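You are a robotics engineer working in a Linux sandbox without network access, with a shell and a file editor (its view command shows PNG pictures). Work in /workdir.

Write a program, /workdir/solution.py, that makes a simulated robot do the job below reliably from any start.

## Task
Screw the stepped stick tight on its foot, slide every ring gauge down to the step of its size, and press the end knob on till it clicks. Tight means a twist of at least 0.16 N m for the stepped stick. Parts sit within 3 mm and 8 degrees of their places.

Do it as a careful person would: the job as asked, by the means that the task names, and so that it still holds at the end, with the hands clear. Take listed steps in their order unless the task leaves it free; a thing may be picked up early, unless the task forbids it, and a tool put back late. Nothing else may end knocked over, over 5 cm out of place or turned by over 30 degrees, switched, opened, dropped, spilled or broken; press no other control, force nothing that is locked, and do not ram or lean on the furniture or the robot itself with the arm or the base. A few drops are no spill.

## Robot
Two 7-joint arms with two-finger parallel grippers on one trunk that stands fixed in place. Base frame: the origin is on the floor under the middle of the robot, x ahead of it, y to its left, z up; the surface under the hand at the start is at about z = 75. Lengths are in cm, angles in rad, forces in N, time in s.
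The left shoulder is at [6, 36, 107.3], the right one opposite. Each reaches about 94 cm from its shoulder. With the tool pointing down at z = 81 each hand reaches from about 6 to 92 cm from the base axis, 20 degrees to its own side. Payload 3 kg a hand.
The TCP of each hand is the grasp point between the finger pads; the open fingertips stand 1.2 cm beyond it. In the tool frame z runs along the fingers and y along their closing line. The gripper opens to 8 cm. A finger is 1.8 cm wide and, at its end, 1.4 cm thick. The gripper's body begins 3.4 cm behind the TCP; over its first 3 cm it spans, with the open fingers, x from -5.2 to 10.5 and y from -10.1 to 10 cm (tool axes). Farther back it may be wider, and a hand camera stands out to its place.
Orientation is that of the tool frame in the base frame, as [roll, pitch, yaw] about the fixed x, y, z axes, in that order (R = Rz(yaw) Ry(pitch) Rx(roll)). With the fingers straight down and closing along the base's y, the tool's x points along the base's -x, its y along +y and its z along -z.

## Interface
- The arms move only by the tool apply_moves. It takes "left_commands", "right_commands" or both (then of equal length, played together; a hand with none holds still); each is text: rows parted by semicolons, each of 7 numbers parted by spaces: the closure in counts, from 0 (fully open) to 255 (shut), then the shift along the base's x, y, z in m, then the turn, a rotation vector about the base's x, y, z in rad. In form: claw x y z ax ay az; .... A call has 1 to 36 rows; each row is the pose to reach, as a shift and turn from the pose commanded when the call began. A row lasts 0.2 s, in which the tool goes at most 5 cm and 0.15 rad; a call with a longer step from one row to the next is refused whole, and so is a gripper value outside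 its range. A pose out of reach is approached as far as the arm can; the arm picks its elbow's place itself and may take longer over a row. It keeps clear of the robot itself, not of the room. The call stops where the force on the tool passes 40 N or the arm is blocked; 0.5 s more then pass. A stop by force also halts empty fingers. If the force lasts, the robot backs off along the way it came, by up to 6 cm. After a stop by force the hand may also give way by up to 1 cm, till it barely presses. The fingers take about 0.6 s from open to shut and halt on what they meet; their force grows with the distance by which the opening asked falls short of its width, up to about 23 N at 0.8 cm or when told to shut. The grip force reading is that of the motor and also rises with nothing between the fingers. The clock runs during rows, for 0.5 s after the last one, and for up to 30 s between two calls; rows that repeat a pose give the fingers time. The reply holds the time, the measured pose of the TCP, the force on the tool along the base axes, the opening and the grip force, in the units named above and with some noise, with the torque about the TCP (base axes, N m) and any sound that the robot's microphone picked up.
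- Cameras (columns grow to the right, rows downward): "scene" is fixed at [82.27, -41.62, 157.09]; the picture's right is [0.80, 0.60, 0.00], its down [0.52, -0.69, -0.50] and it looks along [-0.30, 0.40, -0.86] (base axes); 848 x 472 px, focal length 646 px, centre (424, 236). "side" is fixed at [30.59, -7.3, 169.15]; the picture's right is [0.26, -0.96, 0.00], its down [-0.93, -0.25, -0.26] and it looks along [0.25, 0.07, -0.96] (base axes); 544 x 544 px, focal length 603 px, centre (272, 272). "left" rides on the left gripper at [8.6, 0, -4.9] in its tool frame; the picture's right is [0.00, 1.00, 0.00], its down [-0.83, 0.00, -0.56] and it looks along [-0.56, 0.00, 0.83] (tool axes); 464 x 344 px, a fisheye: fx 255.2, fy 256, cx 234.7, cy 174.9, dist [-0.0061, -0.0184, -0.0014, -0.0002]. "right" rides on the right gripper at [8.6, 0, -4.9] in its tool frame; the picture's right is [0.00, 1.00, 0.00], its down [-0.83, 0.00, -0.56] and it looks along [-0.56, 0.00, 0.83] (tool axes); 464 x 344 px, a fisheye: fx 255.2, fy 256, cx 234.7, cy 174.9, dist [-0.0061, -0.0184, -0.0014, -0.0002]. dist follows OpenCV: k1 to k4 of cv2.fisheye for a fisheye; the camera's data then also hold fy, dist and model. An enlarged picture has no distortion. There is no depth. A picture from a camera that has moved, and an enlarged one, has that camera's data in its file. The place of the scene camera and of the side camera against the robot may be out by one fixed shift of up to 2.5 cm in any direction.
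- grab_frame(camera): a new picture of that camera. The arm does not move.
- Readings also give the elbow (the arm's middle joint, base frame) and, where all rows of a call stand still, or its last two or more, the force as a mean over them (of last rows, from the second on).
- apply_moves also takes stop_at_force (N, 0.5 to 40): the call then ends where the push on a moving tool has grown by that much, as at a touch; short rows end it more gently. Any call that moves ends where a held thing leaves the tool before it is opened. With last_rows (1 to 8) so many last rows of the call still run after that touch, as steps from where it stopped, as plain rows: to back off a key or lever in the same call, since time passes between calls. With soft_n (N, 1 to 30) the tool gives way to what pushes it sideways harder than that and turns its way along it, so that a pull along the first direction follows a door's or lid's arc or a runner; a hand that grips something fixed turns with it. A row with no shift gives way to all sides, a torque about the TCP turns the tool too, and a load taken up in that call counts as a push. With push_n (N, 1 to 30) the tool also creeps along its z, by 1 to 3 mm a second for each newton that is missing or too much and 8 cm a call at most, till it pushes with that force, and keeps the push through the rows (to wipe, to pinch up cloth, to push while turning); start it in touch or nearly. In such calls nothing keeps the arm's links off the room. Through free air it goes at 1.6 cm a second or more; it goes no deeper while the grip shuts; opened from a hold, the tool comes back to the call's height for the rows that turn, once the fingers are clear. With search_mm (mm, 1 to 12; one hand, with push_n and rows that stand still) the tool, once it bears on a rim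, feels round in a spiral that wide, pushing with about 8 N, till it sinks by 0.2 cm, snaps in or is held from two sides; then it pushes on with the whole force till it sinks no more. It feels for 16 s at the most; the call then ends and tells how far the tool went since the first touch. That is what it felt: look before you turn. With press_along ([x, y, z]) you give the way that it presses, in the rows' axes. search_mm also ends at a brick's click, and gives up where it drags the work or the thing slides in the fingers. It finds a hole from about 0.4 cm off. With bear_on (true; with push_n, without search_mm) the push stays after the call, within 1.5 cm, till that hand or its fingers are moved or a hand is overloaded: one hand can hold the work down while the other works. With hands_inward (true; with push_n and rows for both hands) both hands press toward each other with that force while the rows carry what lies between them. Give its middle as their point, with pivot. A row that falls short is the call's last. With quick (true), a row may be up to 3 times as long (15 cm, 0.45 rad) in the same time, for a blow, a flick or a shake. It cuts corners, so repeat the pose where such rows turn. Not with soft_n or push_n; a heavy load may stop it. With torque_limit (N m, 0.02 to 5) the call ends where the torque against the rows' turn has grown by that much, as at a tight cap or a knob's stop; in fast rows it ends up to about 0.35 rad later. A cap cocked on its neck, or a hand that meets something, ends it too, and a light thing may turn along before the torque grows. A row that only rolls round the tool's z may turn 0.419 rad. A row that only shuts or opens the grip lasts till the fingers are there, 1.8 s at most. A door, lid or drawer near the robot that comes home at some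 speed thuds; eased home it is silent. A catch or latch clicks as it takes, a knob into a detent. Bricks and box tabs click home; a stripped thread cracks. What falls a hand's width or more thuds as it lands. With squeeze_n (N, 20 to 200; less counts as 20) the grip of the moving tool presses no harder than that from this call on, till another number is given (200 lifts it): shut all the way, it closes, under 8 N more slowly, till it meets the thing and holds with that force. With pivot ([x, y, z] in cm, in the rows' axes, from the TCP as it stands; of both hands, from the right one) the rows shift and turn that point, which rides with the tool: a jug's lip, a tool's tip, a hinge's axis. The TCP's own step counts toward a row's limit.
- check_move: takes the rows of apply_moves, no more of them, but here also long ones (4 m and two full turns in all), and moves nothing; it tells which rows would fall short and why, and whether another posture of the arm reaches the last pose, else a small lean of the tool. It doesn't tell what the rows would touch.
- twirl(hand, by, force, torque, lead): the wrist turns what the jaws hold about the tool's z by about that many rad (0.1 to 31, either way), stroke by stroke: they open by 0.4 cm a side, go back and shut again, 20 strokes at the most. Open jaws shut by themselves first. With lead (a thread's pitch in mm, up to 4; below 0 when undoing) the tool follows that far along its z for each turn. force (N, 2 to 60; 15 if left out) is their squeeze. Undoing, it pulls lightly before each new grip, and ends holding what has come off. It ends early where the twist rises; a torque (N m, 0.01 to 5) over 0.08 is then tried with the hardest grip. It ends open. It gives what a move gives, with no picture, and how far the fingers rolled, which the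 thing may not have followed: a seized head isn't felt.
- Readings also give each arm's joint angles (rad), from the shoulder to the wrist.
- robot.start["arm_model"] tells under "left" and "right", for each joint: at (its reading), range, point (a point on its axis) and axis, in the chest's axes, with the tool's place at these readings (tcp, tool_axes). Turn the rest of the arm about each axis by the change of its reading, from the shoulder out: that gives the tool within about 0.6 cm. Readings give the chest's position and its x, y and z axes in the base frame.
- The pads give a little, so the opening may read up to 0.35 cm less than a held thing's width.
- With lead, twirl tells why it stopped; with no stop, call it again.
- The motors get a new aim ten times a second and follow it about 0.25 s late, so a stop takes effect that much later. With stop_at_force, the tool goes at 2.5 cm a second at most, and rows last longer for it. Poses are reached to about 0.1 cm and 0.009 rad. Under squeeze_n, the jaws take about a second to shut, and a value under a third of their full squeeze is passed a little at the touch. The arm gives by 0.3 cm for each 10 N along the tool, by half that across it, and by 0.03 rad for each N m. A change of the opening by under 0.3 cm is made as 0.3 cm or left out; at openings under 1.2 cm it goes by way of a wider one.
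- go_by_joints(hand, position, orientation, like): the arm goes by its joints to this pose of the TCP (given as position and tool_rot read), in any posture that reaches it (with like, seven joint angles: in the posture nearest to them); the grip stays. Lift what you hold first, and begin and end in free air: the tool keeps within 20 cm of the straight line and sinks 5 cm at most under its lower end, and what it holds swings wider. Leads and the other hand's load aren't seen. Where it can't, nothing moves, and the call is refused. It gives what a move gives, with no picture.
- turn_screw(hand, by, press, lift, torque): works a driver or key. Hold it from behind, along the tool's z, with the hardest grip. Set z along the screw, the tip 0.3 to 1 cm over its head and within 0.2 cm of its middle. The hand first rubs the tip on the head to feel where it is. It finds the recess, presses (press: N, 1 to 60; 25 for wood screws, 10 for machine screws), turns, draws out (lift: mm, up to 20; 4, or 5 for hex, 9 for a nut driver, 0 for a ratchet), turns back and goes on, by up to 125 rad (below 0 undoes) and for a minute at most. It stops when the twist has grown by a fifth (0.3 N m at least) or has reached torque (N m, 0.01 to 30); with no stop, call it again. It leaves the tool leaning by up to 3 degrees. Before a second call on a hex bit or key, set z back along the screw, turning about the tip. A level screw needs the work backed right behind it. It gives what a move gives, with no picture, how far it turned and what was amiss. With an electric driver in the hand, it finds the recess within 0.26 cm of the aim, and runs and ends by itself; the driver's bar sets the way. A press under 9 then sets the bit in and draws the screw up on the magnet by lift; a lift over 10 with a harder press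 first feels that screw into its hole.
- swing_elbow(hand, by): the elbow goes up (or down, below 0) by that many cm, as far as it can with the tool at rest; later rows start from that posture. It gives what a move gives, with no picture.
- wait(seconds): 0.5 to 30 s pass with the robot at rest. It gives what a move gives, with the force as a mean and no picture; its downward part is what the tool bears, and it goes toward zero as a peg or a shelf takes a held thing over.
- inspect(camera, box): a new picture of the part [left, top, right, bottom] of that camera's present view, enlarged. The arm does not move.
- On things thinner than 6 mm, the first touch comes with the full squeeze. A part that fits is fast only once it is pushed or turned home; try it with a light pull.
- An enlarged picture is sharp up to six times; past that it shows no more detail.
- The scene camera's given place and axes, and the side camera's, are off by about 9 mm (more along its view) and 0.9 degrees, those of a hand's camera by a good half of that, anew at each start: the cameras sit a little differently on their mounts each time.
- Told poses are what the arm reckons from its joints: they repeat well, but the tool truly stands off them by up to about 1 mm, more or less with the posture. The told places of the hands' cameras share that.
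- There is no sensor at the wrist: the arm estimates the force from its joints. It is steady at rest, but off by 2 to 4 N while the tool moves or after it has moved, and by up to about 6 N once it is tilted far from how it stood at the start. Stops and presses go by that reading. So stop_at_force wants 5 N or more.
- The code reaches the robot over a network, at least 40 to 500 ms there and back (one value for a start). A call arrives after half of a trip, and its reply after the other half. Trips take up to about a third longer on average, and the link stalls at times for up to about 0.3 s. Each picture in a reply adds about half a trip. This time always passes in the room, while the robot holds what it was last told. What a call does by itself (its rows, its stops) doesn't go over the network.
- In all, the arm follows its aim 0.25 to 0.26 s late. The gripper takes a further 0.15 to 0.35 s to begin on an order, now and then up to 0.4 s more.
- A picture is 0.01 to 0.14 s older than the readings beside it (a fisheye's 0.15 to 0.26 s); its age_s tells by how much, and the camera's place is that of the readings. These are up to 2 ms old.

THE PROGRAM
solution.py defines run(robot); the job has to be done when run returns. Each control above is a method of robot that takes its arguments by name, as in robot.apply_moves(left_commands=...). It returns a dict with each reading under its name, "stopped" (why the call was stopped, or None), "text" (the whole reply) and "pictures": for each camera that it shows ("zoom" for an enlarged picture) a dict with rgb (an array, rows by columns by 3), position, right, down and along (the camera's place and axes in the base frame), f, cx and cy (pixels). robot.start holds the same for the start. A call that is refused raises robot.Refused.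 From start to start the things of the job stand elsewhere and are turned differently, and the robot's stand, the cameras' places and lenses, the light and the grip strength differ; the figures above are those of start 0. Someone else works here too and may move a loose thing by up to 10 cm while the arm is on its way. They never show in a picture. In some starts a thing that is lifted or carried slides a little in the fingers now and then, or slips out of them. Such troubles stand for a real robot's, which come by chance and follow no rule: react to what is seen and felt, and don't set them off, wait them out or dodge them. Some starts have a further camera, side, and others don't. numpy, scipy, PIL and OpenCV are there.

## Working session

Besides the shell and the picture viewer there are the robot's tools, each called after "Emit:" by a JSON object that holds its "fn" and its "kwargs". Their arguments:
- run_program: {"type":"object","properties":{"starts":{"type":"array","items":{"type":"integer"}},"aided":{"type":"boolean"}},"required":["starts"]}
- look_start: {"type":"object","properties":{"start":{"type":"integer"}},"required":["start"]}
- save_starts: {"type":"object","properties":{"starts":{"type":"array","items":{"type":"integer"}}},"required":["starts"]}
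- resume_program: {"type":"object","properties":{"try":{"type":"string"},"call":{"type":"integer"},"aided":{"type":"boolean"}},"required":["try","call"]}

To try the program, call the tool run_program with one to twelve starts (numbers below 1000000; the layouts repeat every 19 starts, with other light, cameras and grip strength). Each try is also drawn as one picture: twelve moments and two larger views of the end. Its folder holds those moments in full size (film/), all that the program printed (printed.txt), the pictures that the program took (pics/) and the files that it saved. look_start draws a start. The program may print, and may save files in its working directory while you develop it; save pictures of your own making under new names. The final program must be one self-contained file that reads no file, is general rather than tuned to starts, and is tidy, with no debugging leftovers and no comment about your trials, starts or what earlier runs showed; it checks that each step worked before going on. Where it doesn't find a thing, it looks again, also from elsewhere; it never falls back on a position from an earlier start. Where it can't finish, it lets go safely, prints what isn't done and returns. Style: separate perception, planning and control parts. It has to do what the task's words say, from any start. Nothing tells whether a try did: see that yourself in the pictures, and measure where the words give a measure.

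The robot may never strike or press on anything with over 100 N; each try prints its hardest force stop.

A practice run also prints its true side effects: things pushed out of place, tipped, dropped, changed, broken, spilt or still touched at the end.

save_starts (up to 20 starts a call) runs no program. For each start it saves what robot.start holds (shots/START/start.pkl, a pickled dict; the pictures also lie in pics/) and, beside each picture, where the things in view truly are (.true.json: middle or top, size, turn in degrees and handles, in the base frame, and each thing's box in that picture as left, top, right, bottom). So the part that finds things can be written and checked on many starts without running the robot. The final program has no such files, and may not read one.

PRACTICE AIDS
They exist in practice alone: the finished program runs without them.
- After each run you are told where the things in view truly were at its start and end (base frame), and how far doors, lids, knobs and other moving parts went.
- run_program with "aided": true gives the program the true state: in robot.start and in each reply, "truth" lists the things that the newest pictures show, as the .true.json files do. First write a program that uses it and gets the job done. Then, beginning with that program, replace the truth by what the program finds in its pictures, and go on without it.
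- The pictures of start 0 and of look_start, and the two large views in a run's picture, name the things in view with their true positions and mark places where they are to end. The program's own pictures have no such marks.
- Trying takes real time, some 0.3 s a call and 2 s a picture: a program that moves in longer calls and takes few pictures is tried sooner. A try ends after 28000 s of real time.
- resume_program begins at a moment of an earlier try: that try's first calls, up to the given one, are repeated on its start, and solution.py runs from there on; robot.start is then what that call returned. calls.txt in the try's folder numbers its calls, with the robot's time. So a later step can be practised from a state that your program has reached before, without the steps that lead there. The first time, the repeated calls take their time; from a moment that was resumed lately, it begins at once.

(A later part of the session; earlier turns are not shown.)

Emit:
{"fn": "run_program", "kwargs": {"starts": [20,21,22,26,29,30,33,34], "aided": true}}

```text
start 20: the program ran to its end; ended at 964 s after 393 calls; force stops 0; side effects: none; picture: runs/027_start20/film.png
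truly, at the start (base frame, cm): blue ring gauge middle [69.0, 5.2, 76.4], turned -167.0 degrees; orange ring gauge middle [49.8, 16.7, 75.4], turned -151.0 degrees; green ring gauge middle [76.4, 19.1, 75.4], turned -10.0 degrees; purple ring gauge middle [76.3, -9.0, 75.4], turned -153.0 degrees; yellow ring gauge middle [79.6, -19.8, 75.4], turned -141.0 degrees; red ring gauge middle [77.4, 13.6, 75.4], turned 155.0 degrees; teal ring gauge middle [65.2, -25.5, 75.4], turned -172.0 degrees; stepped stick middle [62.1, 12.2, 76.2], turned -85.0 degrees; end knob middle [50.2, 29.9, 75.9], turned 27.0 degrees; stick board middle [63.5, 23.5, 76.0], turned -90.0 degrees; crucible carriage middle [55.0, 43.0, 75.9], turned -93.0 degrees; gauge board middle [63.5, -10.5, 75.8], turned -90.0 degrees; crucible middle [64.6, 43.3, 76.8], turned -80.0 degrees; flask cradle middle [55.0, 51.5, 76.3], turned -86.0 degrees; plaster flask middle [64.5, 52.0, 78.3], turned -90.0 degrees; flask chock middle [64.5, 52.0, 76.2], turned -90.0 degrees
truly, at the end (base frame, cm): blue ring gauge middle [65.5, 6.5, 78.9], turned -179.0 degrees; orange ring gauge middle [65.5, 6.5, 80.4], turned -68.0 degrees; green ring gauge middle [65.5, 6.5, 82.0], turned -16.0 degrees; purple ring gauge middle [65.5, 6.5, 83.6], turned 13.0 degrees; yellow ring gauge middle [65.5, 6.5, 85.2], turned -118.0 degrees; red ring gauge middle [65.5, 6.5, 86.8], turned 155.0 degrees; teal ring gauge middle [65.5, 6.5, 88.4], turned 152.0 degrees; stepped stick middle [65.5, 6.5, 83.6], turned -29.0 degrees; end knob middle [65.5, 6.5, 90.6], turned 16.0 degrees; crucible carriage middle [55.0, 43.0, 75.9], turned -93.0 degrees
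79 red ri 0.69 moved[-0.07  0.1  -0.02] tilt 1.7 err[-0.08  0.09  0.06] tilt 2/0
  785 #315    axis_as_seen p79 [-0.04 -0.01  0.  ]
  792 #317      down 3.86 of 5.27 TOUCH F [ 0.8 -0.4 -1.5] over 1.49
  803 #322    find_on_stick p80 red ri 0.80 over 0.06 err[-0.01  0.05  0.11] tilt 2/1
  803 #322 slide_on_ring teal ring gauge
  822 #329    find_again p81 teal r 0.82 moved[ 0.01 -0.01  0.  ] tilt 0.0 err[-0.06  0.03  0.05] tilt 0/0
  829 #332    take right h60 t38 c1.5 w1.67 z76.54
  848 #339    find_in_hand p82 teal r 0.77 moved[-0.15  0.03 -0.1 ] tilt 0.4 err[-0.06  0.03 -0.09] tilt 0/1
  848 #339    axis_as_seen p82 [-0.01 -0.01  0.  ]
  852 #342    find_in_hand p83 teal r 0.77 moved[ 0.02 -0.02  0.02] tilt 0.2 err[-0.08 -0.02 -0.13] tilt 0/0
  852 #342    axis_as_seen p83 [-0.01 -0.03  0.  ]
  858 #344      down 3.52 of 3.57  F [-0.7 -1.3  2.6] over 0.13
  869 #349    find_on_stick p84 teal r 0.92 over 0.03 err[0.01 0.06 0.08] tilt 1/0
  869 #349 put_on_knob 
  876 #351 take_posture right [ 0.91 -0.25 -0.58] -> [ 0.36 -0.2  -0.06] at [ 52. -20. 107.]
  894 #359    find_again p85 end kn 0.79 moved[-0.06 -0.04  0.  ] tilt 0.0 err[-0.1   0.05  0.05] tilt 0/0
  901 #362    take left h-10 t-0 c0.0 w1.81 z76.45
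  910 #367    find_in_hand p86 end kn 0.68 moved[0.2  0.03 0.1 ] tilt 0.3 err[0.02 0.05 0.13] tilt 0/0
  910 #367    axis_as_seen p86 [-0.05 -0.01  0.  ]
  914 #370    find_in_hand p87 end kn 0.85 moved[0.11 0.01 0.09] tilt 0.1 err[0.1  0.   0.16] tilt 0/0
  914 #370    axis_as_seen p87 [-0.08  0.02  0.  ]
  920 #372      down 0.99 of 2.11 TOUCH F [1.4 0.6 0.1] over 1.12
  923 #375    find_in_hand p88 end kn 0.78 moved[ 0.   -0.01  0.03] tilt 0.1 err[0.14 0.04 0.24] tilt 0/0
  923 #375    axis_as_seen p88 [-0.08  0.01  0.  ]
  929 #377      down 0.95 of 2.09 TOUCH F [ 1.4 -1.1  0.9] over 1.14
  932 #380    find_in_hand p89 end kn 0.86 moved[-0.04 -0.   -0.01] tilt 0.1 err[0.09 0.06 0.26] tilt 0/0
  932 #380    axis_as_seen p89 [-0.1   0.01  0.  ]
  939 #382      down 1.72 of 2.09 TOUCH F [ 0.8  0.9 -0.5] over 0.37
  940 #383      down 0.02 of 0.25  F [-0.5  1.2  4.4] over 0.35
  942 #384      down 0.01 of 0.25  F [-2.   2.   8.1] over 0.34
  944 #385     apply_moves None ['heard: snap']
  944 #385      down 0.13 of 0.25  F [-3.3  2.9 10. ] over 0.21
  955 #390    find_on_stick p90 end kn 0.97 over 0.13 err[0.   0.05 0.08] tilt 0/0
Done: the stick is tight, and the rings and the knob are on.
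  964 #393 END pics 91 cpu 82 elbow ymax 51 ymin -40 zmin 115

start 21: the program did not end by itself; ended at 118 s after 104 calls; force stops 0; side effects: none; picture: runs/027_start21/film.png
truly, at the start (base frame, cm): blue ring gauge middle [48.9, 3.9, 75.4], turned -106.0 degrees; orange ring gauge middle [63.9, -21.1, 76.4], turned 163.0 degrees; green ring gauge middle [58.3, -31.8, 75.4], turned -121.0 degrees; purple ring gauge middle [70.2, -12.3, 75.4], turned 136.0 degrees; yellow ring gauge middle [70.7, -19.9, 75.4], turned 144.0 degrees; red ring gauge middle [38.9, -13.5, 75.4], turned -41.0 degrees; teal ring gauge middle [69.7, 7.3, 75.4], turned 27.0 degrees; stepped stick middle [72.0, 3.5, 76.2], turned 97.0 degrees; end knob middle [65.9, 3.7, 75.9], turned -160.0 degrees; gauge board middle [57.3, -17.3, 75.8], turned -80.0 degrees; stick board middle [58.5, 13.5, 76.0], turned -90.0 degrees; gauge leaflet middle [87.0, 0.6, 88.3], turned -89.0 degrees; crucible middle [59.6, 33.3, 76.8], turned -80.0 degrees; crucible carriage middle [50.0, 33.0, 75.9], turned -93.0 degrees; plaster flask middle [59.5, 42.0, 78.3], turned -90.0 degrees; flask chock middle [59.5, 42.0, 76.2], turned -90.0 degrees
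truly, at the end (base frame, cm): blue ring gauge middle [48.9, 3.9, 75.4], turned -106.0 degrees; orange ring gauge middle [63.9, -21.1, 76.4], turned 163.0 degrees; green ring gauge middle [58.3, -31.8, 75.4], turned -121.0 degrees; purple ring gauge middle [70.2, -12.3, 75.4], turned 136.0 degrees; yellow ring gauge middle [70.7, -19.9, 75.4], turned 144.0 degrees; red ring gauge middle [38.9, -13.5, 75.4], turned -41.0 degrees; teal ring gauge middle [69.7, 7.3, 75.4], turned 27.0 degrees; stepped stick middle [72.0, 3.5, 76.2], turned 97.0 degrees; end knob middle [65.9, 3.7, 75.9], turned -160.0 degrees; gauge board middle [57.3, -17.3, 75.8], turned -80.0 degrees; stick board middle [58.5, 13.5, 76.0], turned -90.0 degrees; gauge leaflet middle [87.0, 0.6, 88.3], turned -89.0 degrees
    0 #0 survey 
  118 #104    calibrate [(array([ 0.04, -0.15,  0.18, -0.01, -0.  ,  0.  ]), array([-0.  , -0.08,  0.  ])), (array([ 0.03, -0.19, -0.21,  0.01,  0.  ,  0.  ]), array([0.  , 0.08, 0.  ]))]

start 22: the program ran to its end; ended at 850 s after 380 calls; force stops 0; side effects: none; picture: runs/027_start22/film.png
truly, at the start (base frame, cm): blue ring gauge middle [65.6, 1.0, 76.0], turned -89.0 degrees; orange ring gauge middle [50.6, 6.8, 75.4], turned 139.0 degrees; green ring gauge middle [74.0, -10.3, 75.4], turned 50.0 degrees; purple ring gauge middle [70.8, -23.0, 75.4], turned -9.0 degrees; yellow ring gauge middle [45.8, -22.4, 75.4], turned -166.0 degrees; red ring gauge middle [62.3, -14.6, 76.4], turned -27.0 degrees; teal ring gauge middle [44.6, -4.5, 75.4], turned -148.0 degrees; stepped stick middle [69.2, 14.0, 76.7], turned -29.0 degrees; end knob middle [72.9, 2.6, 75.9], turned 128.0 degrees; stick board middle [60.3, 18.3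, 76.0], turned -94.0 degrees; gauge leaflet middle [88.1, 9.6, 88.3], turned -91.0 degrees; gauge board middle [63.5, -10.5, 75.8], turned -90.0 degrees; crucible middle [64.6, 43.3, 76.8], turned -80.0 degrees; crucible carriage middle [55.0, 43.0, 75.9], turned -93.0 degrees; plaster flask middle [64.5, 52.0, 78.3], turned -90.0 degrees; flask chock middle [64.5, 52.0, 76.2], turned -90.0 degrees
truly, at the end (base frame, cm): blue ring gauge middle [65.5, 6.5, 78.9], turned -62.0 degrees; orange ring gauge middle [65.5, 6.5, 80.4], turned 129.0 degrees; green ring gauge middle [65.5, 6.5, 82.0], turned 91.0 degrees; purple ring gauge middle [65.5, 6.5, 83.6], turned -38.0 degrees; yellow ring gauge middle [65.5, 6.5, 85.2], turned 114.0 degrees; red ring gauge middle [65.5, 6.5, 86.8], turned -96.0 degrees; teal ring gauge middle [65.5, 6.5, 88.4], turned -116.0 degrees; stepped stick middle [65.5, 6.5, 83.6], turned -28.0 degrees; end knob middle [65.5, 6.5, 90.6], turned -92.0 degrees; crucible carriage middle [55.0, 43.0, 75.9], turned -93.0 degrees
] tilt 2/1
  635 #287 slide_on_ring yellow ring gauge
  647 #292    find_again p75 yellow 0.86 moved[-0.02 -0.05  0.  ] tilt 0.0 err[ 0.05 -0.07  0.05] tilt 0/0
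  653 #295    take right h100 t38 c1.6 w2.05 z76.51
  670 #301    find_in_hand p76 yellow 0.71 moved[-0.05 -0.05 -0.07] tilt 0.6 err[-0.07 -0.03 -0.06] tilt 1/0
  670 #301    axis_as_seen p76 [-0.01 -0.02  0.  ]
  677 #303      down 6.92 of 6.87  F [ 0.9 -0.2 -1.1] over 0.03
  688 #308    find_on_stick p77 yellow 0.92 over 0.02 err[0.01 0.01 0.07] tilt 1/1
  688 #308 slide_on_ring red ring gauge
  700 #313    find_again p78 red ri 0.88 moved[-0.02 -0.05  0.  ] tilt 0.0 err[ 0.08 -0.04  0.05] tilt 0/0
  706 #316    take right h90 t38 c2.2 w1.86 z77.69
  723 #322    find_in_hand p79 red ri 0.76 moved[-0.07  0.05 -0.03] tilt 0.5 err[-0.07 -0.03 -0.04] tilt 0/0
  723 #322    axis_as_seen p79 [-0.02 -0.01  0.  ]
  729 #324      down 5.26 of 5.20  F [ 0.5  2.  -0.2] over 0.02
  740 #329    find_on_stick p80 red ri 0.84 over -0.00 err[0.02 0.   0.05] tilt 1/1
  740 #329 slide_on_ring teal ring gauge
  750 #333    find_again p81 teal r 0.77 moved[-0.04 -0.05  0.  ] tilt 0.0 err[-0.03  0.03  0.05] tilt 0/0
  756 #336    take right h-10 t38 c1.6 w1.63 z76.56
  764 #341    find_in_hand p82 teal r 0.70 moved[ 0.03  0.05 -0.15] tilt 0.2 err[ 0.06 -0.03  0.02] tilt 0/1
  764 #341    axis_as_seen p82 [ 0. -0.  0.]
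  768 #343      down 3.70 of 3.67  F [-0.6 -1.   2.1] over 0.05
  780 #348    find_on_stick p83 teal r 0.93 over -0.03 err[0.   0.01 0.02] tilt 2/1
  780 #348 put_on_knob 
  785 #350 take_posture right [ 1.21 -0.21 -0.85] -> [ 0.38 -0.13 -0.04] at [ 54. -17. 106.]
  800 #357    find_again p84 end kn 0.93 moved[ 0.03 -0.09  0.  ] tilt 0.0 err[0.11 0.04 0.05] tilt 0/0
  807 #360    take left h-160 t-0 c0.8 w1.75 z76.44
  820 #366    find_in_hand p85 end kn 0.72 moved[ 0.19 -0.01  0.11] tilt 0.3 err[ 0.06 -0.03  0.09] tilt 0/0
  820 #366    axis_as_seen p85 [-0.04  0.02  0.  ]
  824 #369    find_in_hand p86 end kn 0.71 moved[-0.01  0.02 -0.  ] tilt 0.3 err[0.03 0.02 0.16] tilt 0/0
  824 #369    axis_as_seen p86 [-0.06  0.04  0.  ]
  830 #371      down 1.86 of 2.10  F [-0.4  1.1  3.7] over 0.24
  832 #372     apply_moves None ['heard: snap']
  832 #372      down 0.11 of 0.25  F [0.8 1.  7.7] over 0.13
  842 #377    find_on_stick p87 end kn 1.00 over 0.10 err[ 0.02 -0.    0.05] tilt 0/0
Done: the stick is tight, and the rings and the knob are on.
  850 #380 END pics 88 cpu 82 elbow ymax 38 ymin -41 zmin 115

start 26: the simulator could not run this start; take another

start 29: the program ran to its end; ended at 976 s after 609 calls; force stops 0; side effects: none; picture: runs/027_start29/film.png
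truly, at the start (base frame, cm): blue ring gauge middle [68.4, -27.0, 75.4], turned 154.0 degrees; orange ring gauge middle [55.4, -18.2, 75.4], turned 14.0 degrees; green ring gauge middle [65.5, 7.8, 76.0], turned 116.0 degrees; purple ring gauge middle [74.6, 2.1, 75.4], turned 135.0 degrees; yellow ring gauge middle [55.8, 11.4, 75.4], turned 127.0 degrees; red ring gauge middle [78.5, -14.5, 75.4], turned -41.0 degrees; teal ring gauge middle [55.9, 7.1, 75.4], turned 30.0 degrees; stepped stick middle [68.3, 20.3, 76.2], turned -167.0 degrees; end knob middle [81.2, -5.7, 75.9], turned -38.0 degrees; stick board middle [60.0, 25.6, 76.0], turned -68.0 degrees; gauge board middle [68.5, -10.5, 75.8], turned -90.0 degrees; crucible carriage middle [60.0, 43.0, 75.9], turned -93.0 degrees; crucible middle [69.6, 43.3, 76.8], turned -80.0 degrees; flask cradle middle [60.0, 51.5, 76.3], turned -86.0 degrees; plaster flask middle [69.5, 52.0, 78.3], turned -90.0 degrees; flask chock middle [69.5, 52.0, 76.2], turned -90.0 degrees
truly, at the end (base frame, cm): blue ring gauge middle [68.4, -27.0, 75.4], turned 154.0 degrees; orange ring gauge middle [55.4, -18.2, 75.4], turned 14.0 degrees; green ring gauge middle [56.9, 0.9, 75.4], turned 117.0 degrees; purple ring gauge middle [55.1, -5.0, 75.4], turned 135.0 degrees; yellow ring gauge middle [55.8, 11.4, 75.4], turned 127.0 degrees; red ring gauge middle [78.5, -14.5, 75.4], turned -41.0 degrees; teal ring gauge middle [55.9, 7.1, 75.4], turned 30.0 degrees; stepped stick middle [68.3, 20.3, 76.2], turned -167.0 degrees; end knob middle [81.2, -5.7, 75.9], turned -38.0 degrees
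ISSING []
  601 #393 mount_stick 
  601 #393 put_aside stepped stick
  637 #402    find_again p204 steppe 0.26 moved[ 0.   0.1 -0. ] tilt 96.0 err[ 0.05  0.01 -0.01] tilt 96/96
Setback: the stepped stick is not where it was.
  637 #402 recover 
  642 #405 survey 
  651 #409    stick_on_foot p205 None
  708 #458    read_scene p241 foot [70.48  6.53 75.  ] step [68.3 20.3 76.2] 96; blue [ 68.4 -27.   75.4] 0; oran [ 55.3 -18.3  75.4] 0; gree [56.9  0.9 75.4] 0; purp [55.  -5.  75.4] 0; yell [55.9 11.5 75.4] 0; red  [ 78.5 -14.6  75.4] 0; teal [55.9  7.1 75.4] 0; end  [81.2 -5.8 76. ] 0 MISSING []
  708 #458 mount_stick 
  708 #458 put_aside stepped stick
  743 #467    find_again p242 steppe 0.25 moved[0.28 0.06 0.03] tilt 96.0 err[0.33 0.03 0.03] tilt 96/96
Setback: the stepped stick is not where it was.
  743 #467 recover 
  748 #470 survey 
  759 #475    stick_on_foot p243 None
  819 #525    read_scene p279 foot [70.48  6.53 75.  ] step [68.4 20.5 76.8] 101; blue [ 68.4 -26.9  75.4] 0; oran [ 55.2 -18.4  75.4] 0; gree [57.   1.1 75.4] 0; purp [54.9 -5.1 75.4] 0; yell [55.9 11.5 75.4] 0; red  [ 78.5 -14.5  75.4] 0; teal [56.   7.2 75.4] 0; end  [81.1 -5.9 76. ] 0 MISSING []
  819 #525 mount_stick 
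  819 #525 put_aside stepped stick
  856 #534    find_again p280 steppe 0.22 moved[ 0.47 -0.31  0.09] tilt 101.0 err[0.53 0.04 0.65] tilt 101/96
Setback: the stepped stick is not where it was.
  856 #534 recover 
  861 #537 survey 
  868 #541    stick_on_foot p281 None
  922 #590    read_scene p317 foot [70.48  6.53 75.  ] step [68.3 20.4 76.7] 101; blue [ 68.3 -27.1  75.4] 0; oran [ 55.3 -18.3  75.4] 0; gree [56.9  0.9 75.4] 0; purp [55.  -5.  75.4] 0; yell [55.7 11.3 75.7] 14; red  [ 78.5 -14.5  75.4] 0; teal [56.   7.2 75.4] 0; end  [81.2 -5.9 76. ] 0 MISSING []
  922 #590 mount_stick 
  922 #590 put_aside stepped stick
  956 #599    find_again p318 steppe 0.22 moved[ 0.42 -0.17  0.08] tilt 101.0 err[0.46 0.06 0.58] tilt 101/96
Setback: the stepped stick is not where it was.
  956 #599 recover 
  961 #602 recover 
Not done: standing the stepped stick on its foot, screwing the stepped stick tight, sliding down the blue ring gauge, sliding down the orange ring gauge, sliding down the green ring gauge, sliding down the purple ring gauge, sliding down the yellow ring gauge, sliding down the red ring gauge, sliding down the teal ring gauge, putting on the end knob, pressing the end knob till it clicks.
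  976 #609 END pics 319 cpu 190 elbow ymax 43 ymin -39 zmin 113

start 30: the program ran to its end; ended at 1078 s after 544 calls; force stops 0; side effects: none; picture: runs/027_start30/film.png
truly, at the start (base frame, cm): blue ring gauge middle [56.6, 11.9, 75.4], turned 97.0 degrees; orange ring gauge middle [70.7, -0.9, 75.4], turned -119.0 degrees; green ring gauge middle [50.8, -11.6, 75.4], turned -39.0 degrees; purple ring gauge middle [49.5, 7.6, 75.4], turned -100.0 degrees; yellow ring gauge middle [57.1, 5.5, 75.4], turned -103.0 degrees; red ring gauge middle [72.4, -6.1, 75.9], turned -158.0 degrees; teal ring gauge middle [57.3, -25.2, 75.4], turned 38.0 degrees; stepped stick middle [43.9, 25.7, 76.7], turned 170.0 degrees; end knob middle [63.9, 25.2, 75.9], turned -95.0 degrees; gauge board middle [63.5, -10.5, 75.8], turned -90.0 degrees; stick board middle [55.4, 24.0, 76.0], turned -91.0 degrees; crucible middle [64.6, 43.3, 76.8], turned -80.0 degrees; crucible carriage middle [55.0, 43.0, 75.9], turned -93.0 degrees; plaster flask middle [64.5, 52.0, 78.3], turned -90.0 degrees; flask chock middle [64.5, 52.0, 76.2], turned -90.0 degrees; flask cradle middle [55.0, 51.5, 76.3], turned -86.0 degrees
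truly, at the end (base frame, cm): blue ring gauge middle [65.5, 6.5, 78.9], turned 87.0 degrees; orange ring gauge middle [65.5, 6.5, 80.4], turned -122.0 degrees; green ring gauge middle [65.5, 6.5, 82.0], turned -31.0 degrees; purple ring gauge middle [65.5, 6.5, 83.6], turned -119.0 degrees; yellow ring gauge middle [65.5, 6.5, 85.2], turned -123.0 degrees; red ring gauge middle [65.5, 6.5, 86.8], turned -166.0 degrees; teal ring gauge middle [65.5, 6.5, 88.4], turned 0.0 degrees; stepped stick middle [65.5, 6.5, 83.6], turned -11.0 degrees; end knob middle [63.9, 25.2, 75.9], turned -95.0 degrees; crucible carriage middle [55.0, 43.0, 75.9], turned -93.0 degrees
array([ 41.85,  36.03, 118.01]), 'left_tool_rot': array([-3.14,  0.01, -3.14]), 'left_force': array([ 1.2,  0.7, -1.1]), 'left_grasp_force': array(0.2), 'left_joint angles': array([-0.  , -0.64,  0.  ,  2.4 ,  0.  ,  1.38,  0.  ]), 'left_elbow': array([ -6.3 ,  36.02, 137.6 ]), 'right_position': array([ 31.98, -31.18, 118.77]), 'right_tool_rot': array([-2.46, -1.05,  3.05]), 'right_force': array([-1.5, -1.2, -0.2]), 'right_grasp_force': array(0.), 'right_joint angles': array([ 1.54, -0.4 , -0.99,  2.1 , -0.31,  2.46,  0.39]), 'right_elbow': array([ 12.61, -44.49, 138.12]), 'chest position': array([ -0.02,   0.06, 107.28])}
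Traceback (most recent call last):
  File "solution.py", line 2186, in run
    try: _run(R())
         ~~~~^^^^^
  File "solution.py", line 2114, in run
    job.work()
    ~~~~~~~~^^
  File "solution.py", line 2092, in work
    step()
    ~~~~^^
  File "solution.py", line 2169, in w
    r=f(self,*a,**k)
  File "solution.py", line 2026, in put_on_knob
    arm = self.fetch(KNOB)
  File "solution.py", line 1994, in fetch
    grasp = self.take(grasps) if grasps else self.put_aside(part)
            ~~~~~~~~~^^^^^^^^
  File "solution.py", line 2169, in w
    r=f(self,*a,**k)
  File "solution.py", line 1819, in take
    if self.reach(grasp.arm, above, poses_between(above, grasp.pose)):
       ~~~~~~~~~~^^^^^^^^^^^^^^^^^^^^^^^^^^^^^^^^^^^^^^^^^^^^^^^^^^^^
  File "solution.py", line 1696, in reach
    self.park(other)
    ~~~~~~~~~^^^^^^^
  File "solution.py", line 1713, in park
    arm.take_posture(arm.kinematics.elbow_up(*stacked([arm.parking]))[0][0])
    ~~~~~~~~~~~~~~~~^^^^^^^^^^^^^^^^^^^^^^^^^^^^^^^^^^^^^^^^^^^^^^^^^^^^^^^^
  File "solution.py", line 2169, in w
    r=f(self,*a,**k)
  File "solution.py", line 1643, in take_posture
    self.readings = self.call("go_by_joints", hand=self.hand, position=self.reading("position").tolist(),
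                    ~~~~~~~~~^^^^^^^^^^^^^^^^^^^^^^^^^^^^^^^^^^^^^^^^^^^^^^^^^^^^^^^^^^^^^^^^^^^^^^^^^^^^
  File "solution.py", line 1578, in call
    reply = getattr(self.robot, control)(**arguments)
  File "solution.py", line 2145, in f
    if STOP_ON_BLOCK: raise KeyError('blocked')
                      ^^^^^^^^^^^^^^^^^^^^^^^^^
KeyError: 'blocked'
 1078 #544 END pics 192 cpu 117 elbow ymax 46 ymin -44 zmin 117

start 33: the program did not end by itself; ended at 129 s after 105 calls; force stops 0; side effects: none; picture: runs/027_start33/film.png
truly, at the start (base frame, cm): blue ring gauge middle [59.9, -15.1, 75.4], turned -137.0 degrees; orange ring gauge middle [73.8, 8.1, 75.4], turned 38.0 degrees; green ring gauge middle [64.4, -6.5, 75.4], turned -60.0 degrees; purple ring gauge middle [79.9, -21.3, 76.4], turned -50.0 degrees; yellow ring gauge middle [67.7, -12.5, 76.0], turned 78.0 degrees; red ring gauge middle [65.7, 8.4, 75.4], turned 36.0 degrees; teal ring gauge middle [61.8, -0.4, 75.4], turned -94.0 degrees; stepped stick middle [79.5, 4.6, 76.7], turned -20.0 degrees; end knob middle [89.0, 10.6, 75.9], turned -109.0 degrees; stick board middle [73.5, 18.5, 76.0], turned -90.0 degrees; crucible carriage middle [65.0, 38.0, 75.9], turned -93.0 degrees; crucible middle [74.6, 38.3, 76.8], turned -80.0 degrees; flask cradle middle [65.0, 46.5, 76.3], turned -86.0 degrees; gauge board middle [76.4, -20.5, 75.8], turned -94.0 degrees; plaster flask middle [74.5, 47.0, 78.3], turned -90.0 degrees
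truly, at the end (base frame, cm): blue ring gauge middle [59.9, -15.1, 75.4], turned -137.0 degrees; orange ring gauge middle [73.8, 8.1, 75.4], turned 38.0 degrees; green ring gauge middle [64.4, -6.5, 75.4], turned -60.0 degrees; purple ring gauge middle [79.9, -21.3, 76.4], turned -50.0 degrees; yellow ring gauge middle [67.7, -12.5, 76.0], turned 78.0 degrees; red ring gauge middle [65.7, 8.4, 75.4], turned 36.0 degrees; teal ring gauge middle [61.8, -0.4, 75.4], turned -94.0 degrees; stepped stick middle [79.5, 4.6, 76.7], turned -20.0 degrees; end knob middle [89.0, 10.6, 75.9], turned -109.0 degrees; gauge board middle [76.4, -20.5, 75.8], turned -94.0 degrees; stick board middle [73.5, 18.5, 76.0], turned -90.0 degrees; gauge leaflet middle [101.7, 1.8, 88.3], turned -91.0 degrees
    0 #0 survey 
   90 #81 take_posture right [ 1.09 -0.39 -0.79] -> [ 0.57 -0.28 -0.32] at [ 51. -26. 110.]
  128 #105    calibrate [(array([ 0.13, -0.45,  1.44,  0.  ,  0.01, -0.01]), array([-0.02, -0.03,  0.  ])), (array([ 0.28,  0.04,  0.98,  0.  , -0.01,  0.01]), array([0.02, 0.03, 0.  ]))]

start 34: the program ran to its end; ended at 942 s after 538 calls; force stops 0; side effects: none; picture: runs/027_start34/film.png
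truly, at the start (base frame, cm): blue ring gauge middle [59.7, -1.8, 75.4], turned 92.0 degrees; orange ring gauge middle [64.7, -33.4, 76.3], turned -157.0 degrees; green ring gauge middle [57.3, -43.1, 75.4], turned 114.0 degrees; purple ring gauge middle [44.7, -22.7, 75.4], turned 125.0 degrees; yellow ring gauge middle [61.2, -16.2, 76.0], turned -110.0 degrees; red ring gauge middle [46.2, -3.8, 75.4], turned -151.0 degrees; teal ring gauge middle [75.8, -19.0, 75.4], turned 10.0 degrees; stepped stick middle [78.2, -3.9, 76.2], turned 147.0 degrees; end knob middle [72.4, -22.8, 75.9], turned 105.0 degrees; stick board middle [63.5, 8.5, 76.0], turned -90.0 degrees; crucible middle [64.6, 28.3, 76.8], turned -80.0 degrees; gauge leaflet middle [91.1, -4.9, 88.3], turned -88.0 degrees; crucible carriage middle [55.0, 28.0, 75.9], turned -93.0 degrees; plaster flask middle [64.5, 37.0, 78.3], turned -90.0 degrees; gauge board middle [59.7, -24.9, 75.8], turned -92.0 degrees; flask chock middle [64.5, 37.0, 76.2], turned -90.0 degrees
truly, at the end (base frame, cm): blue ring gauge middle [59.7, -1.8, 75.4], turned 92.0 degrees; orange ring gauge middle [64.7, -33.4, 76.3], turned -157.0 degrees; green ring gauge middle [57.3, -43.1, 75.4], turned 114.0 degrees; purple ring gauge middle [44.7, -22.7, 75.4], turned 125.0 degrees; yellow ring gauge middle [61.2, -16.2, 76.0], turned -110.0 degrees; red ring gauge middle [46.2, -3.8, 75.4], turned -151.0 degrees; teal ring gauge middle [75.8, -19.0, 75.4], turned 10.0 degrees; stepped stick middle [52.8, -5.8, 81.9], turned -172.0 degrees; end knob middle [72.4, -22.8, 75.9], turned 105.0 degrees; flask cradle middle [55.0, 36.5, 76.3], turned -86.0 degrees
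75.4] 0; yell [ 61.2 -16.3  76.1] 39; red  [46.1 -4.  75.4] 0; teal [ 75.8 -19.2  75.4] 0; end  [ 72.4 -23.   76. ] 0 MISSING ['stepped stick']
  528 #307 mount_stick 
Setback: the stepped stick is not to be seen.
  528 #307 recover 
  550 #310 survey 
  558 #314    stick_on_foot p157 None
  624 #362    read_scene p192 foot [65.5  -8.56 75.  ] blue [59.7 -1.9 75.4] 0; oran [ 64.7 -33.5  76.4] 43; gree [ 57.2 -43.2  75.4] 0; purp [ 44.6 -22.9  75.4] 0; yell [ 61.2 -16.3  76.1] 37; red  [46.2 -4.  75.4] 0; teal [ 75.9 -19.1  75.6] 14; end  [ 72.4 -23.   76. ] 0 MISSING ['stepped stick']
  624 #362 mount_stick 
Setback: the stepped stick is not to be seen.
  624 #362 recover 
  642 #365 survey 
  651 #369    stick_on_foot p193 None
  718 #414    read_scene p225 foot [65.5  -8.56 75.  ] blue [59.7 -1.9 75.4] 0; oran [ 64.6 -33.5  76.3] 43; gree [ 57.2 -43.2  75.4] 0; purp [ 44.6 -22.8  75.4] 0; yell [ 61.2 -16.3  76. ] 143; red  [46.1 -3.9 75.4] 0; teal [ 75.8 -19.1  75.4] 0; end  [ 72.4 -22.9  76. ] 0 MISSING ['stepped stick']
  718 #414 mount_stick 
Setback: the stepped stick is not to be seen.
  718 #414 recover 
  732 #417 survey 
  744 #422    stick_on_foot p226 None
  814 #473    read_scene p263 foot [65.5  -8.56 75.  ] blue [59.7 -1.9 75.4] 0; oran [ 64.7 -33.5  76.4] 41; gree [ 57.2 -43.2  75.4] 0; purp [ 44.6 -22.9  75.4] 0; yell [ 61.2 -16.3  76.1] 37; red  [46.1 -4.  75.4] 0; teal [ 75.8 -19.2  75.4] 0; end  [ 72.4 -23.   76. ] 0 MISSING ['stepped stick']
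  814 #473 mount_stick 
Setback: the stepped stick is not to be seen.
  814 #473 recover 
  838 #476 survey 
  845 #480    stick_on_foot p264 None
  908 #528    read_scene p299 foot [65.5  -8.56 75.  ] blue [59.7 -1.9 75.4] 0; oran [ 64.7 -33.5  76.5] 43; gree [ 57.2 -43.2  75.4] 0; purp [ 44.6 -22.9  75.4] 0; yell [ 61.2 -16.3  76.2] 37; red  [46.1 -4.  75.4] 0; teal [ 75.9 -19.1  75.6] 14; end  [ 72.4 -23.   76. ] 0 MISSING ['stepped stick']
  908 #528 mount_stick 
Setback: the stepped stick is not to be seen.
  908 #528 recover 
  926 #531 recover 
Not done: standing the stepped stick on its foot, screwing the stepped stick tight, sliding down the blue ring gauge, sliding down the orange ring gauge, sliding down the green ring gauge, sliding down the purple ring gauge, sliding down the yellow ring gauge, sliding down the red ring gauge, sliding down the teal ring gauge, putting on the end knob, pressing the end knob till it clicks.
  942 #538 END pics 300 cpu 181 elbow ymax 44 ymin -48 zmin 116
```

```bash
cd /workdir/dev; ls -la; wc -l p*.py wrap.py; cat build.sh; free -m
```

```text
total 488
drwxr-xr-x 2 agent agent   4096 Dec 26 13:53 .
drwxr-xr-x 9 agent agent   4096 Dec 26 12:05 ..
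-rwxr-xr-x 1 agent agent    295 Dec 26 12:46 build.sh
-rw-r--r-- 1 agent agent    572 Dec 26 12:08 c0.py
-rw-r--r-- 1 agent agent   2496 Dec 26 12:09 c1.py
-rw-r--r-- 1 agent agent    509 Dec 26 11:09 dbg.py
-rw-r--r-- 1 agent agent   1762 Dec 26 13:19 dl.py
-rw-r--r-- 1 agent agent   1470 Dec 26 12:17 ds.py
-rw-r--r-- 1 agent agent   1429 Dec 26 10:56 e1.py
-rw-r--r-- 1 agent agent   1189 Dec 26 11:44 e10.py
-rw-r--r-- 1 agent agent   1454 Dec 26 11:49 e11.py
-rw-r--r-- 1 agent agent   2040 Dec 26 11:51 e12.py
-rw-r--r-- 1 agent agent   1145 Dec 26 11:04 e2.py
-rw-r--r-- 1 agent agent   1496 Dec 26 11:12 e3.py
-rw-r--r-- 1 agent agent   1424 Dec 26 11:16 e4.py
-rw-r--r-- 1 agent agent    974 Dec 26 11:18 e5.py
-rw-r--r-- 1 agent agent    598 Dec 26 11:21 e6.py
-rw-r--r-- 1 agent agent    902 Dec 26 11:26 e7.py
-rw-r--r-- 1 agent agent   2851 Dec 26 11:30 e8.py
-rw-r--r-- 1 agent agent   2258 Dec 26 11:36 e9.py
-rw-r--r-- 1 agent agent    366 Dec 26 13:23 ed.py
-rw-r--r-- 1 agent agent   4807 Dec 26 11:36 exp2.py
-rw-r--r-- 1 agent agent   4196 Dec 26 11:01 exp_base.py
-rw-r--r-- 1 agent agent 100403 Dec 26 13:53 final.py
-rw-r--r-- 1 agent agent  22651 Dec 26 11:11 lib.py
-rw-r--r-- 1 agent agent  22651 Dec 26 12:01 lib_old.py
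-rw-r--r-- 1 agent agent    515 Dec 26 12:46 p0_head.py
-rw-r--r-- 1 agent agent   7652 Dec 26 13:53 p1_geom.py
-rw-r--r-- 1 agent agent   5821 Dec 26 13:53 p2_parts.py
-rw-r--r-- 1 agent agent   7967 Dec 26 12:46 p3_view.py
-rw-r--r-- 1 agent agent   3577 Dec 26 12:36 p4_colour.py
-rw-r--r-- 1 agent agent   7200 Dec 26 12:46 p5_fit.py
-rw-r--r-- 1 agent agent  11703 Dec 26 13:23 p6_find.py
-rw-r--r-- 1 agent agent   6233 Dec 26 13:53 p6_relief.py
-rw-r--r-- 1 agent agent   6558 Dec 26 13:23 p6_scene.py
-rw-r--r-- 1 agent agent  15511 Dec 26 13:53 p7_plan.py
-rw-r--r-- 1 agent agent   6323 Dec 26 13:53 p8_arm.py
-rw-r--r-- 1 agent agent  21343 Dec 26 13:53 p9_job.py
-rw-r--r-- 1 agent agent    944 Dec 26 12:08 sheet.py
-rw-r--r-- 1 agent agent    792 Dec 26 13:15 sheet2.py
-rw-r--r-- 1 agent agent    552 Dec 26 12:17 t_cal.py
-rw-r--r-- 1 agent agent    420 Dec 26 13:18 t_col.py
-rw-r--r-- 1 agent agent    559 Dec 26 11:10 t_col2.py
-rw-r--r-- 1 agent agent   1131 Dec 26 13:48 t_elb.py
-rw-r--r-- 1 agent agent    715 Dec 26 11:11 t_foot.py
-rw-r--r-- 1 agent agent   1265 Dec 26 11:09 t_foot2.py
-rw-r--r-- 1 agent agent    549 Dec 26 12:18 t_guess.py
-rw-r--r-- 1 agent agent    460 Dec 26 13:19 t_ih.py
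-rw-r--r-- 1 agent agent    989 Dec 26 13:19 t_ih2.py
-rw-r--r-- 1 agent agent    976 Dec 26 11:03 t_kin.py
-rw-r--r-- 1 agent agent   2816 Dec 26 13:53 t_legs.py
-rw-r--r-- 1 agent agent   1922 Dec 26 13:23 t_loc.py
-rw-r--r-- 1 agent agent    723 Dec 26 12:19 t_ov.py
-rw-r--r-- 1 agent agent   1289 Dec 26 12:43 t_p2.py
-rw-r--r-- 1 agent agent    730 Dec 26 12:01 t_park.py
-rw-r--r-- 1 agent agent   1212 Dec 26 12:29 t_peg.py
-rw-r--r-- 1 agent agent   2096 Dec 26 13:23 t_plan.py
-rw-r--r-- 1 agent agent   1650 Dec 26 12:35 t_rel.py
-rw-r--r-- 1 agent agent   1450 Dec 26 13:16 t_route.py
-rw-r--r-- 1 agent agent    716 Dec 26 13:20 t_seat.py
-rw-r--r-- 1 agent agent    762 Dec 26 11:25 t_shape.py
-rw-r--r-- 1 agent agent    751 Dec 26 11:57 t_shape2.py
-rw-r--r-- 1 agent agent   1114 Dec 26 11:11 t_stick.py
-rw-r--r-- 1 agent agent    393 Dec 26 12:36 t_wood.py
-rw-r--r-- 1 agent agent    712 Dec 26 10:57 v1.py
-rw-r--r-- 1 agent agent    837 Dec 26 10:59 v2.py
-rw-r--r-- 1 agent agent   5232 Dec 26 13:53 wrap.py
-rw-r--r-- 1 agent agent   1449 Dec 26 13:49 x_elb.py
    15 p0_head.py
   176 p1_geom.py
   111 p2_parts.py
   177 p3_view.py
   102 p4_colour.py
   131 p5_fit.py
   252 p6_find.py
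   118 p6_relief.py
   136 p6_scene.py
   312 p7_plan.py
   132 p8_arm.py
   454 p9_job.py
    75 wrap.py
  2191 total
#!/bin/sh
cd /workdir/dev
cat p0_head.py p1_geom.py p2_parts.py p3_view.py p4_colour.py p5_fit.py p6_find.py p6_relief.py p6_scene.py p7_plan.py p8_arm.py p9_job.py > final.py
cat final.py "$@" > ../solution.py
python3 -c "import runpy; runpy.run_path('/workdir/solution.py')" && wc -l final.py
               total        used        free      shared  buff/cache   available
Mem:            3984         336        3510          13         362        3648
Swap:              0           0           0
```

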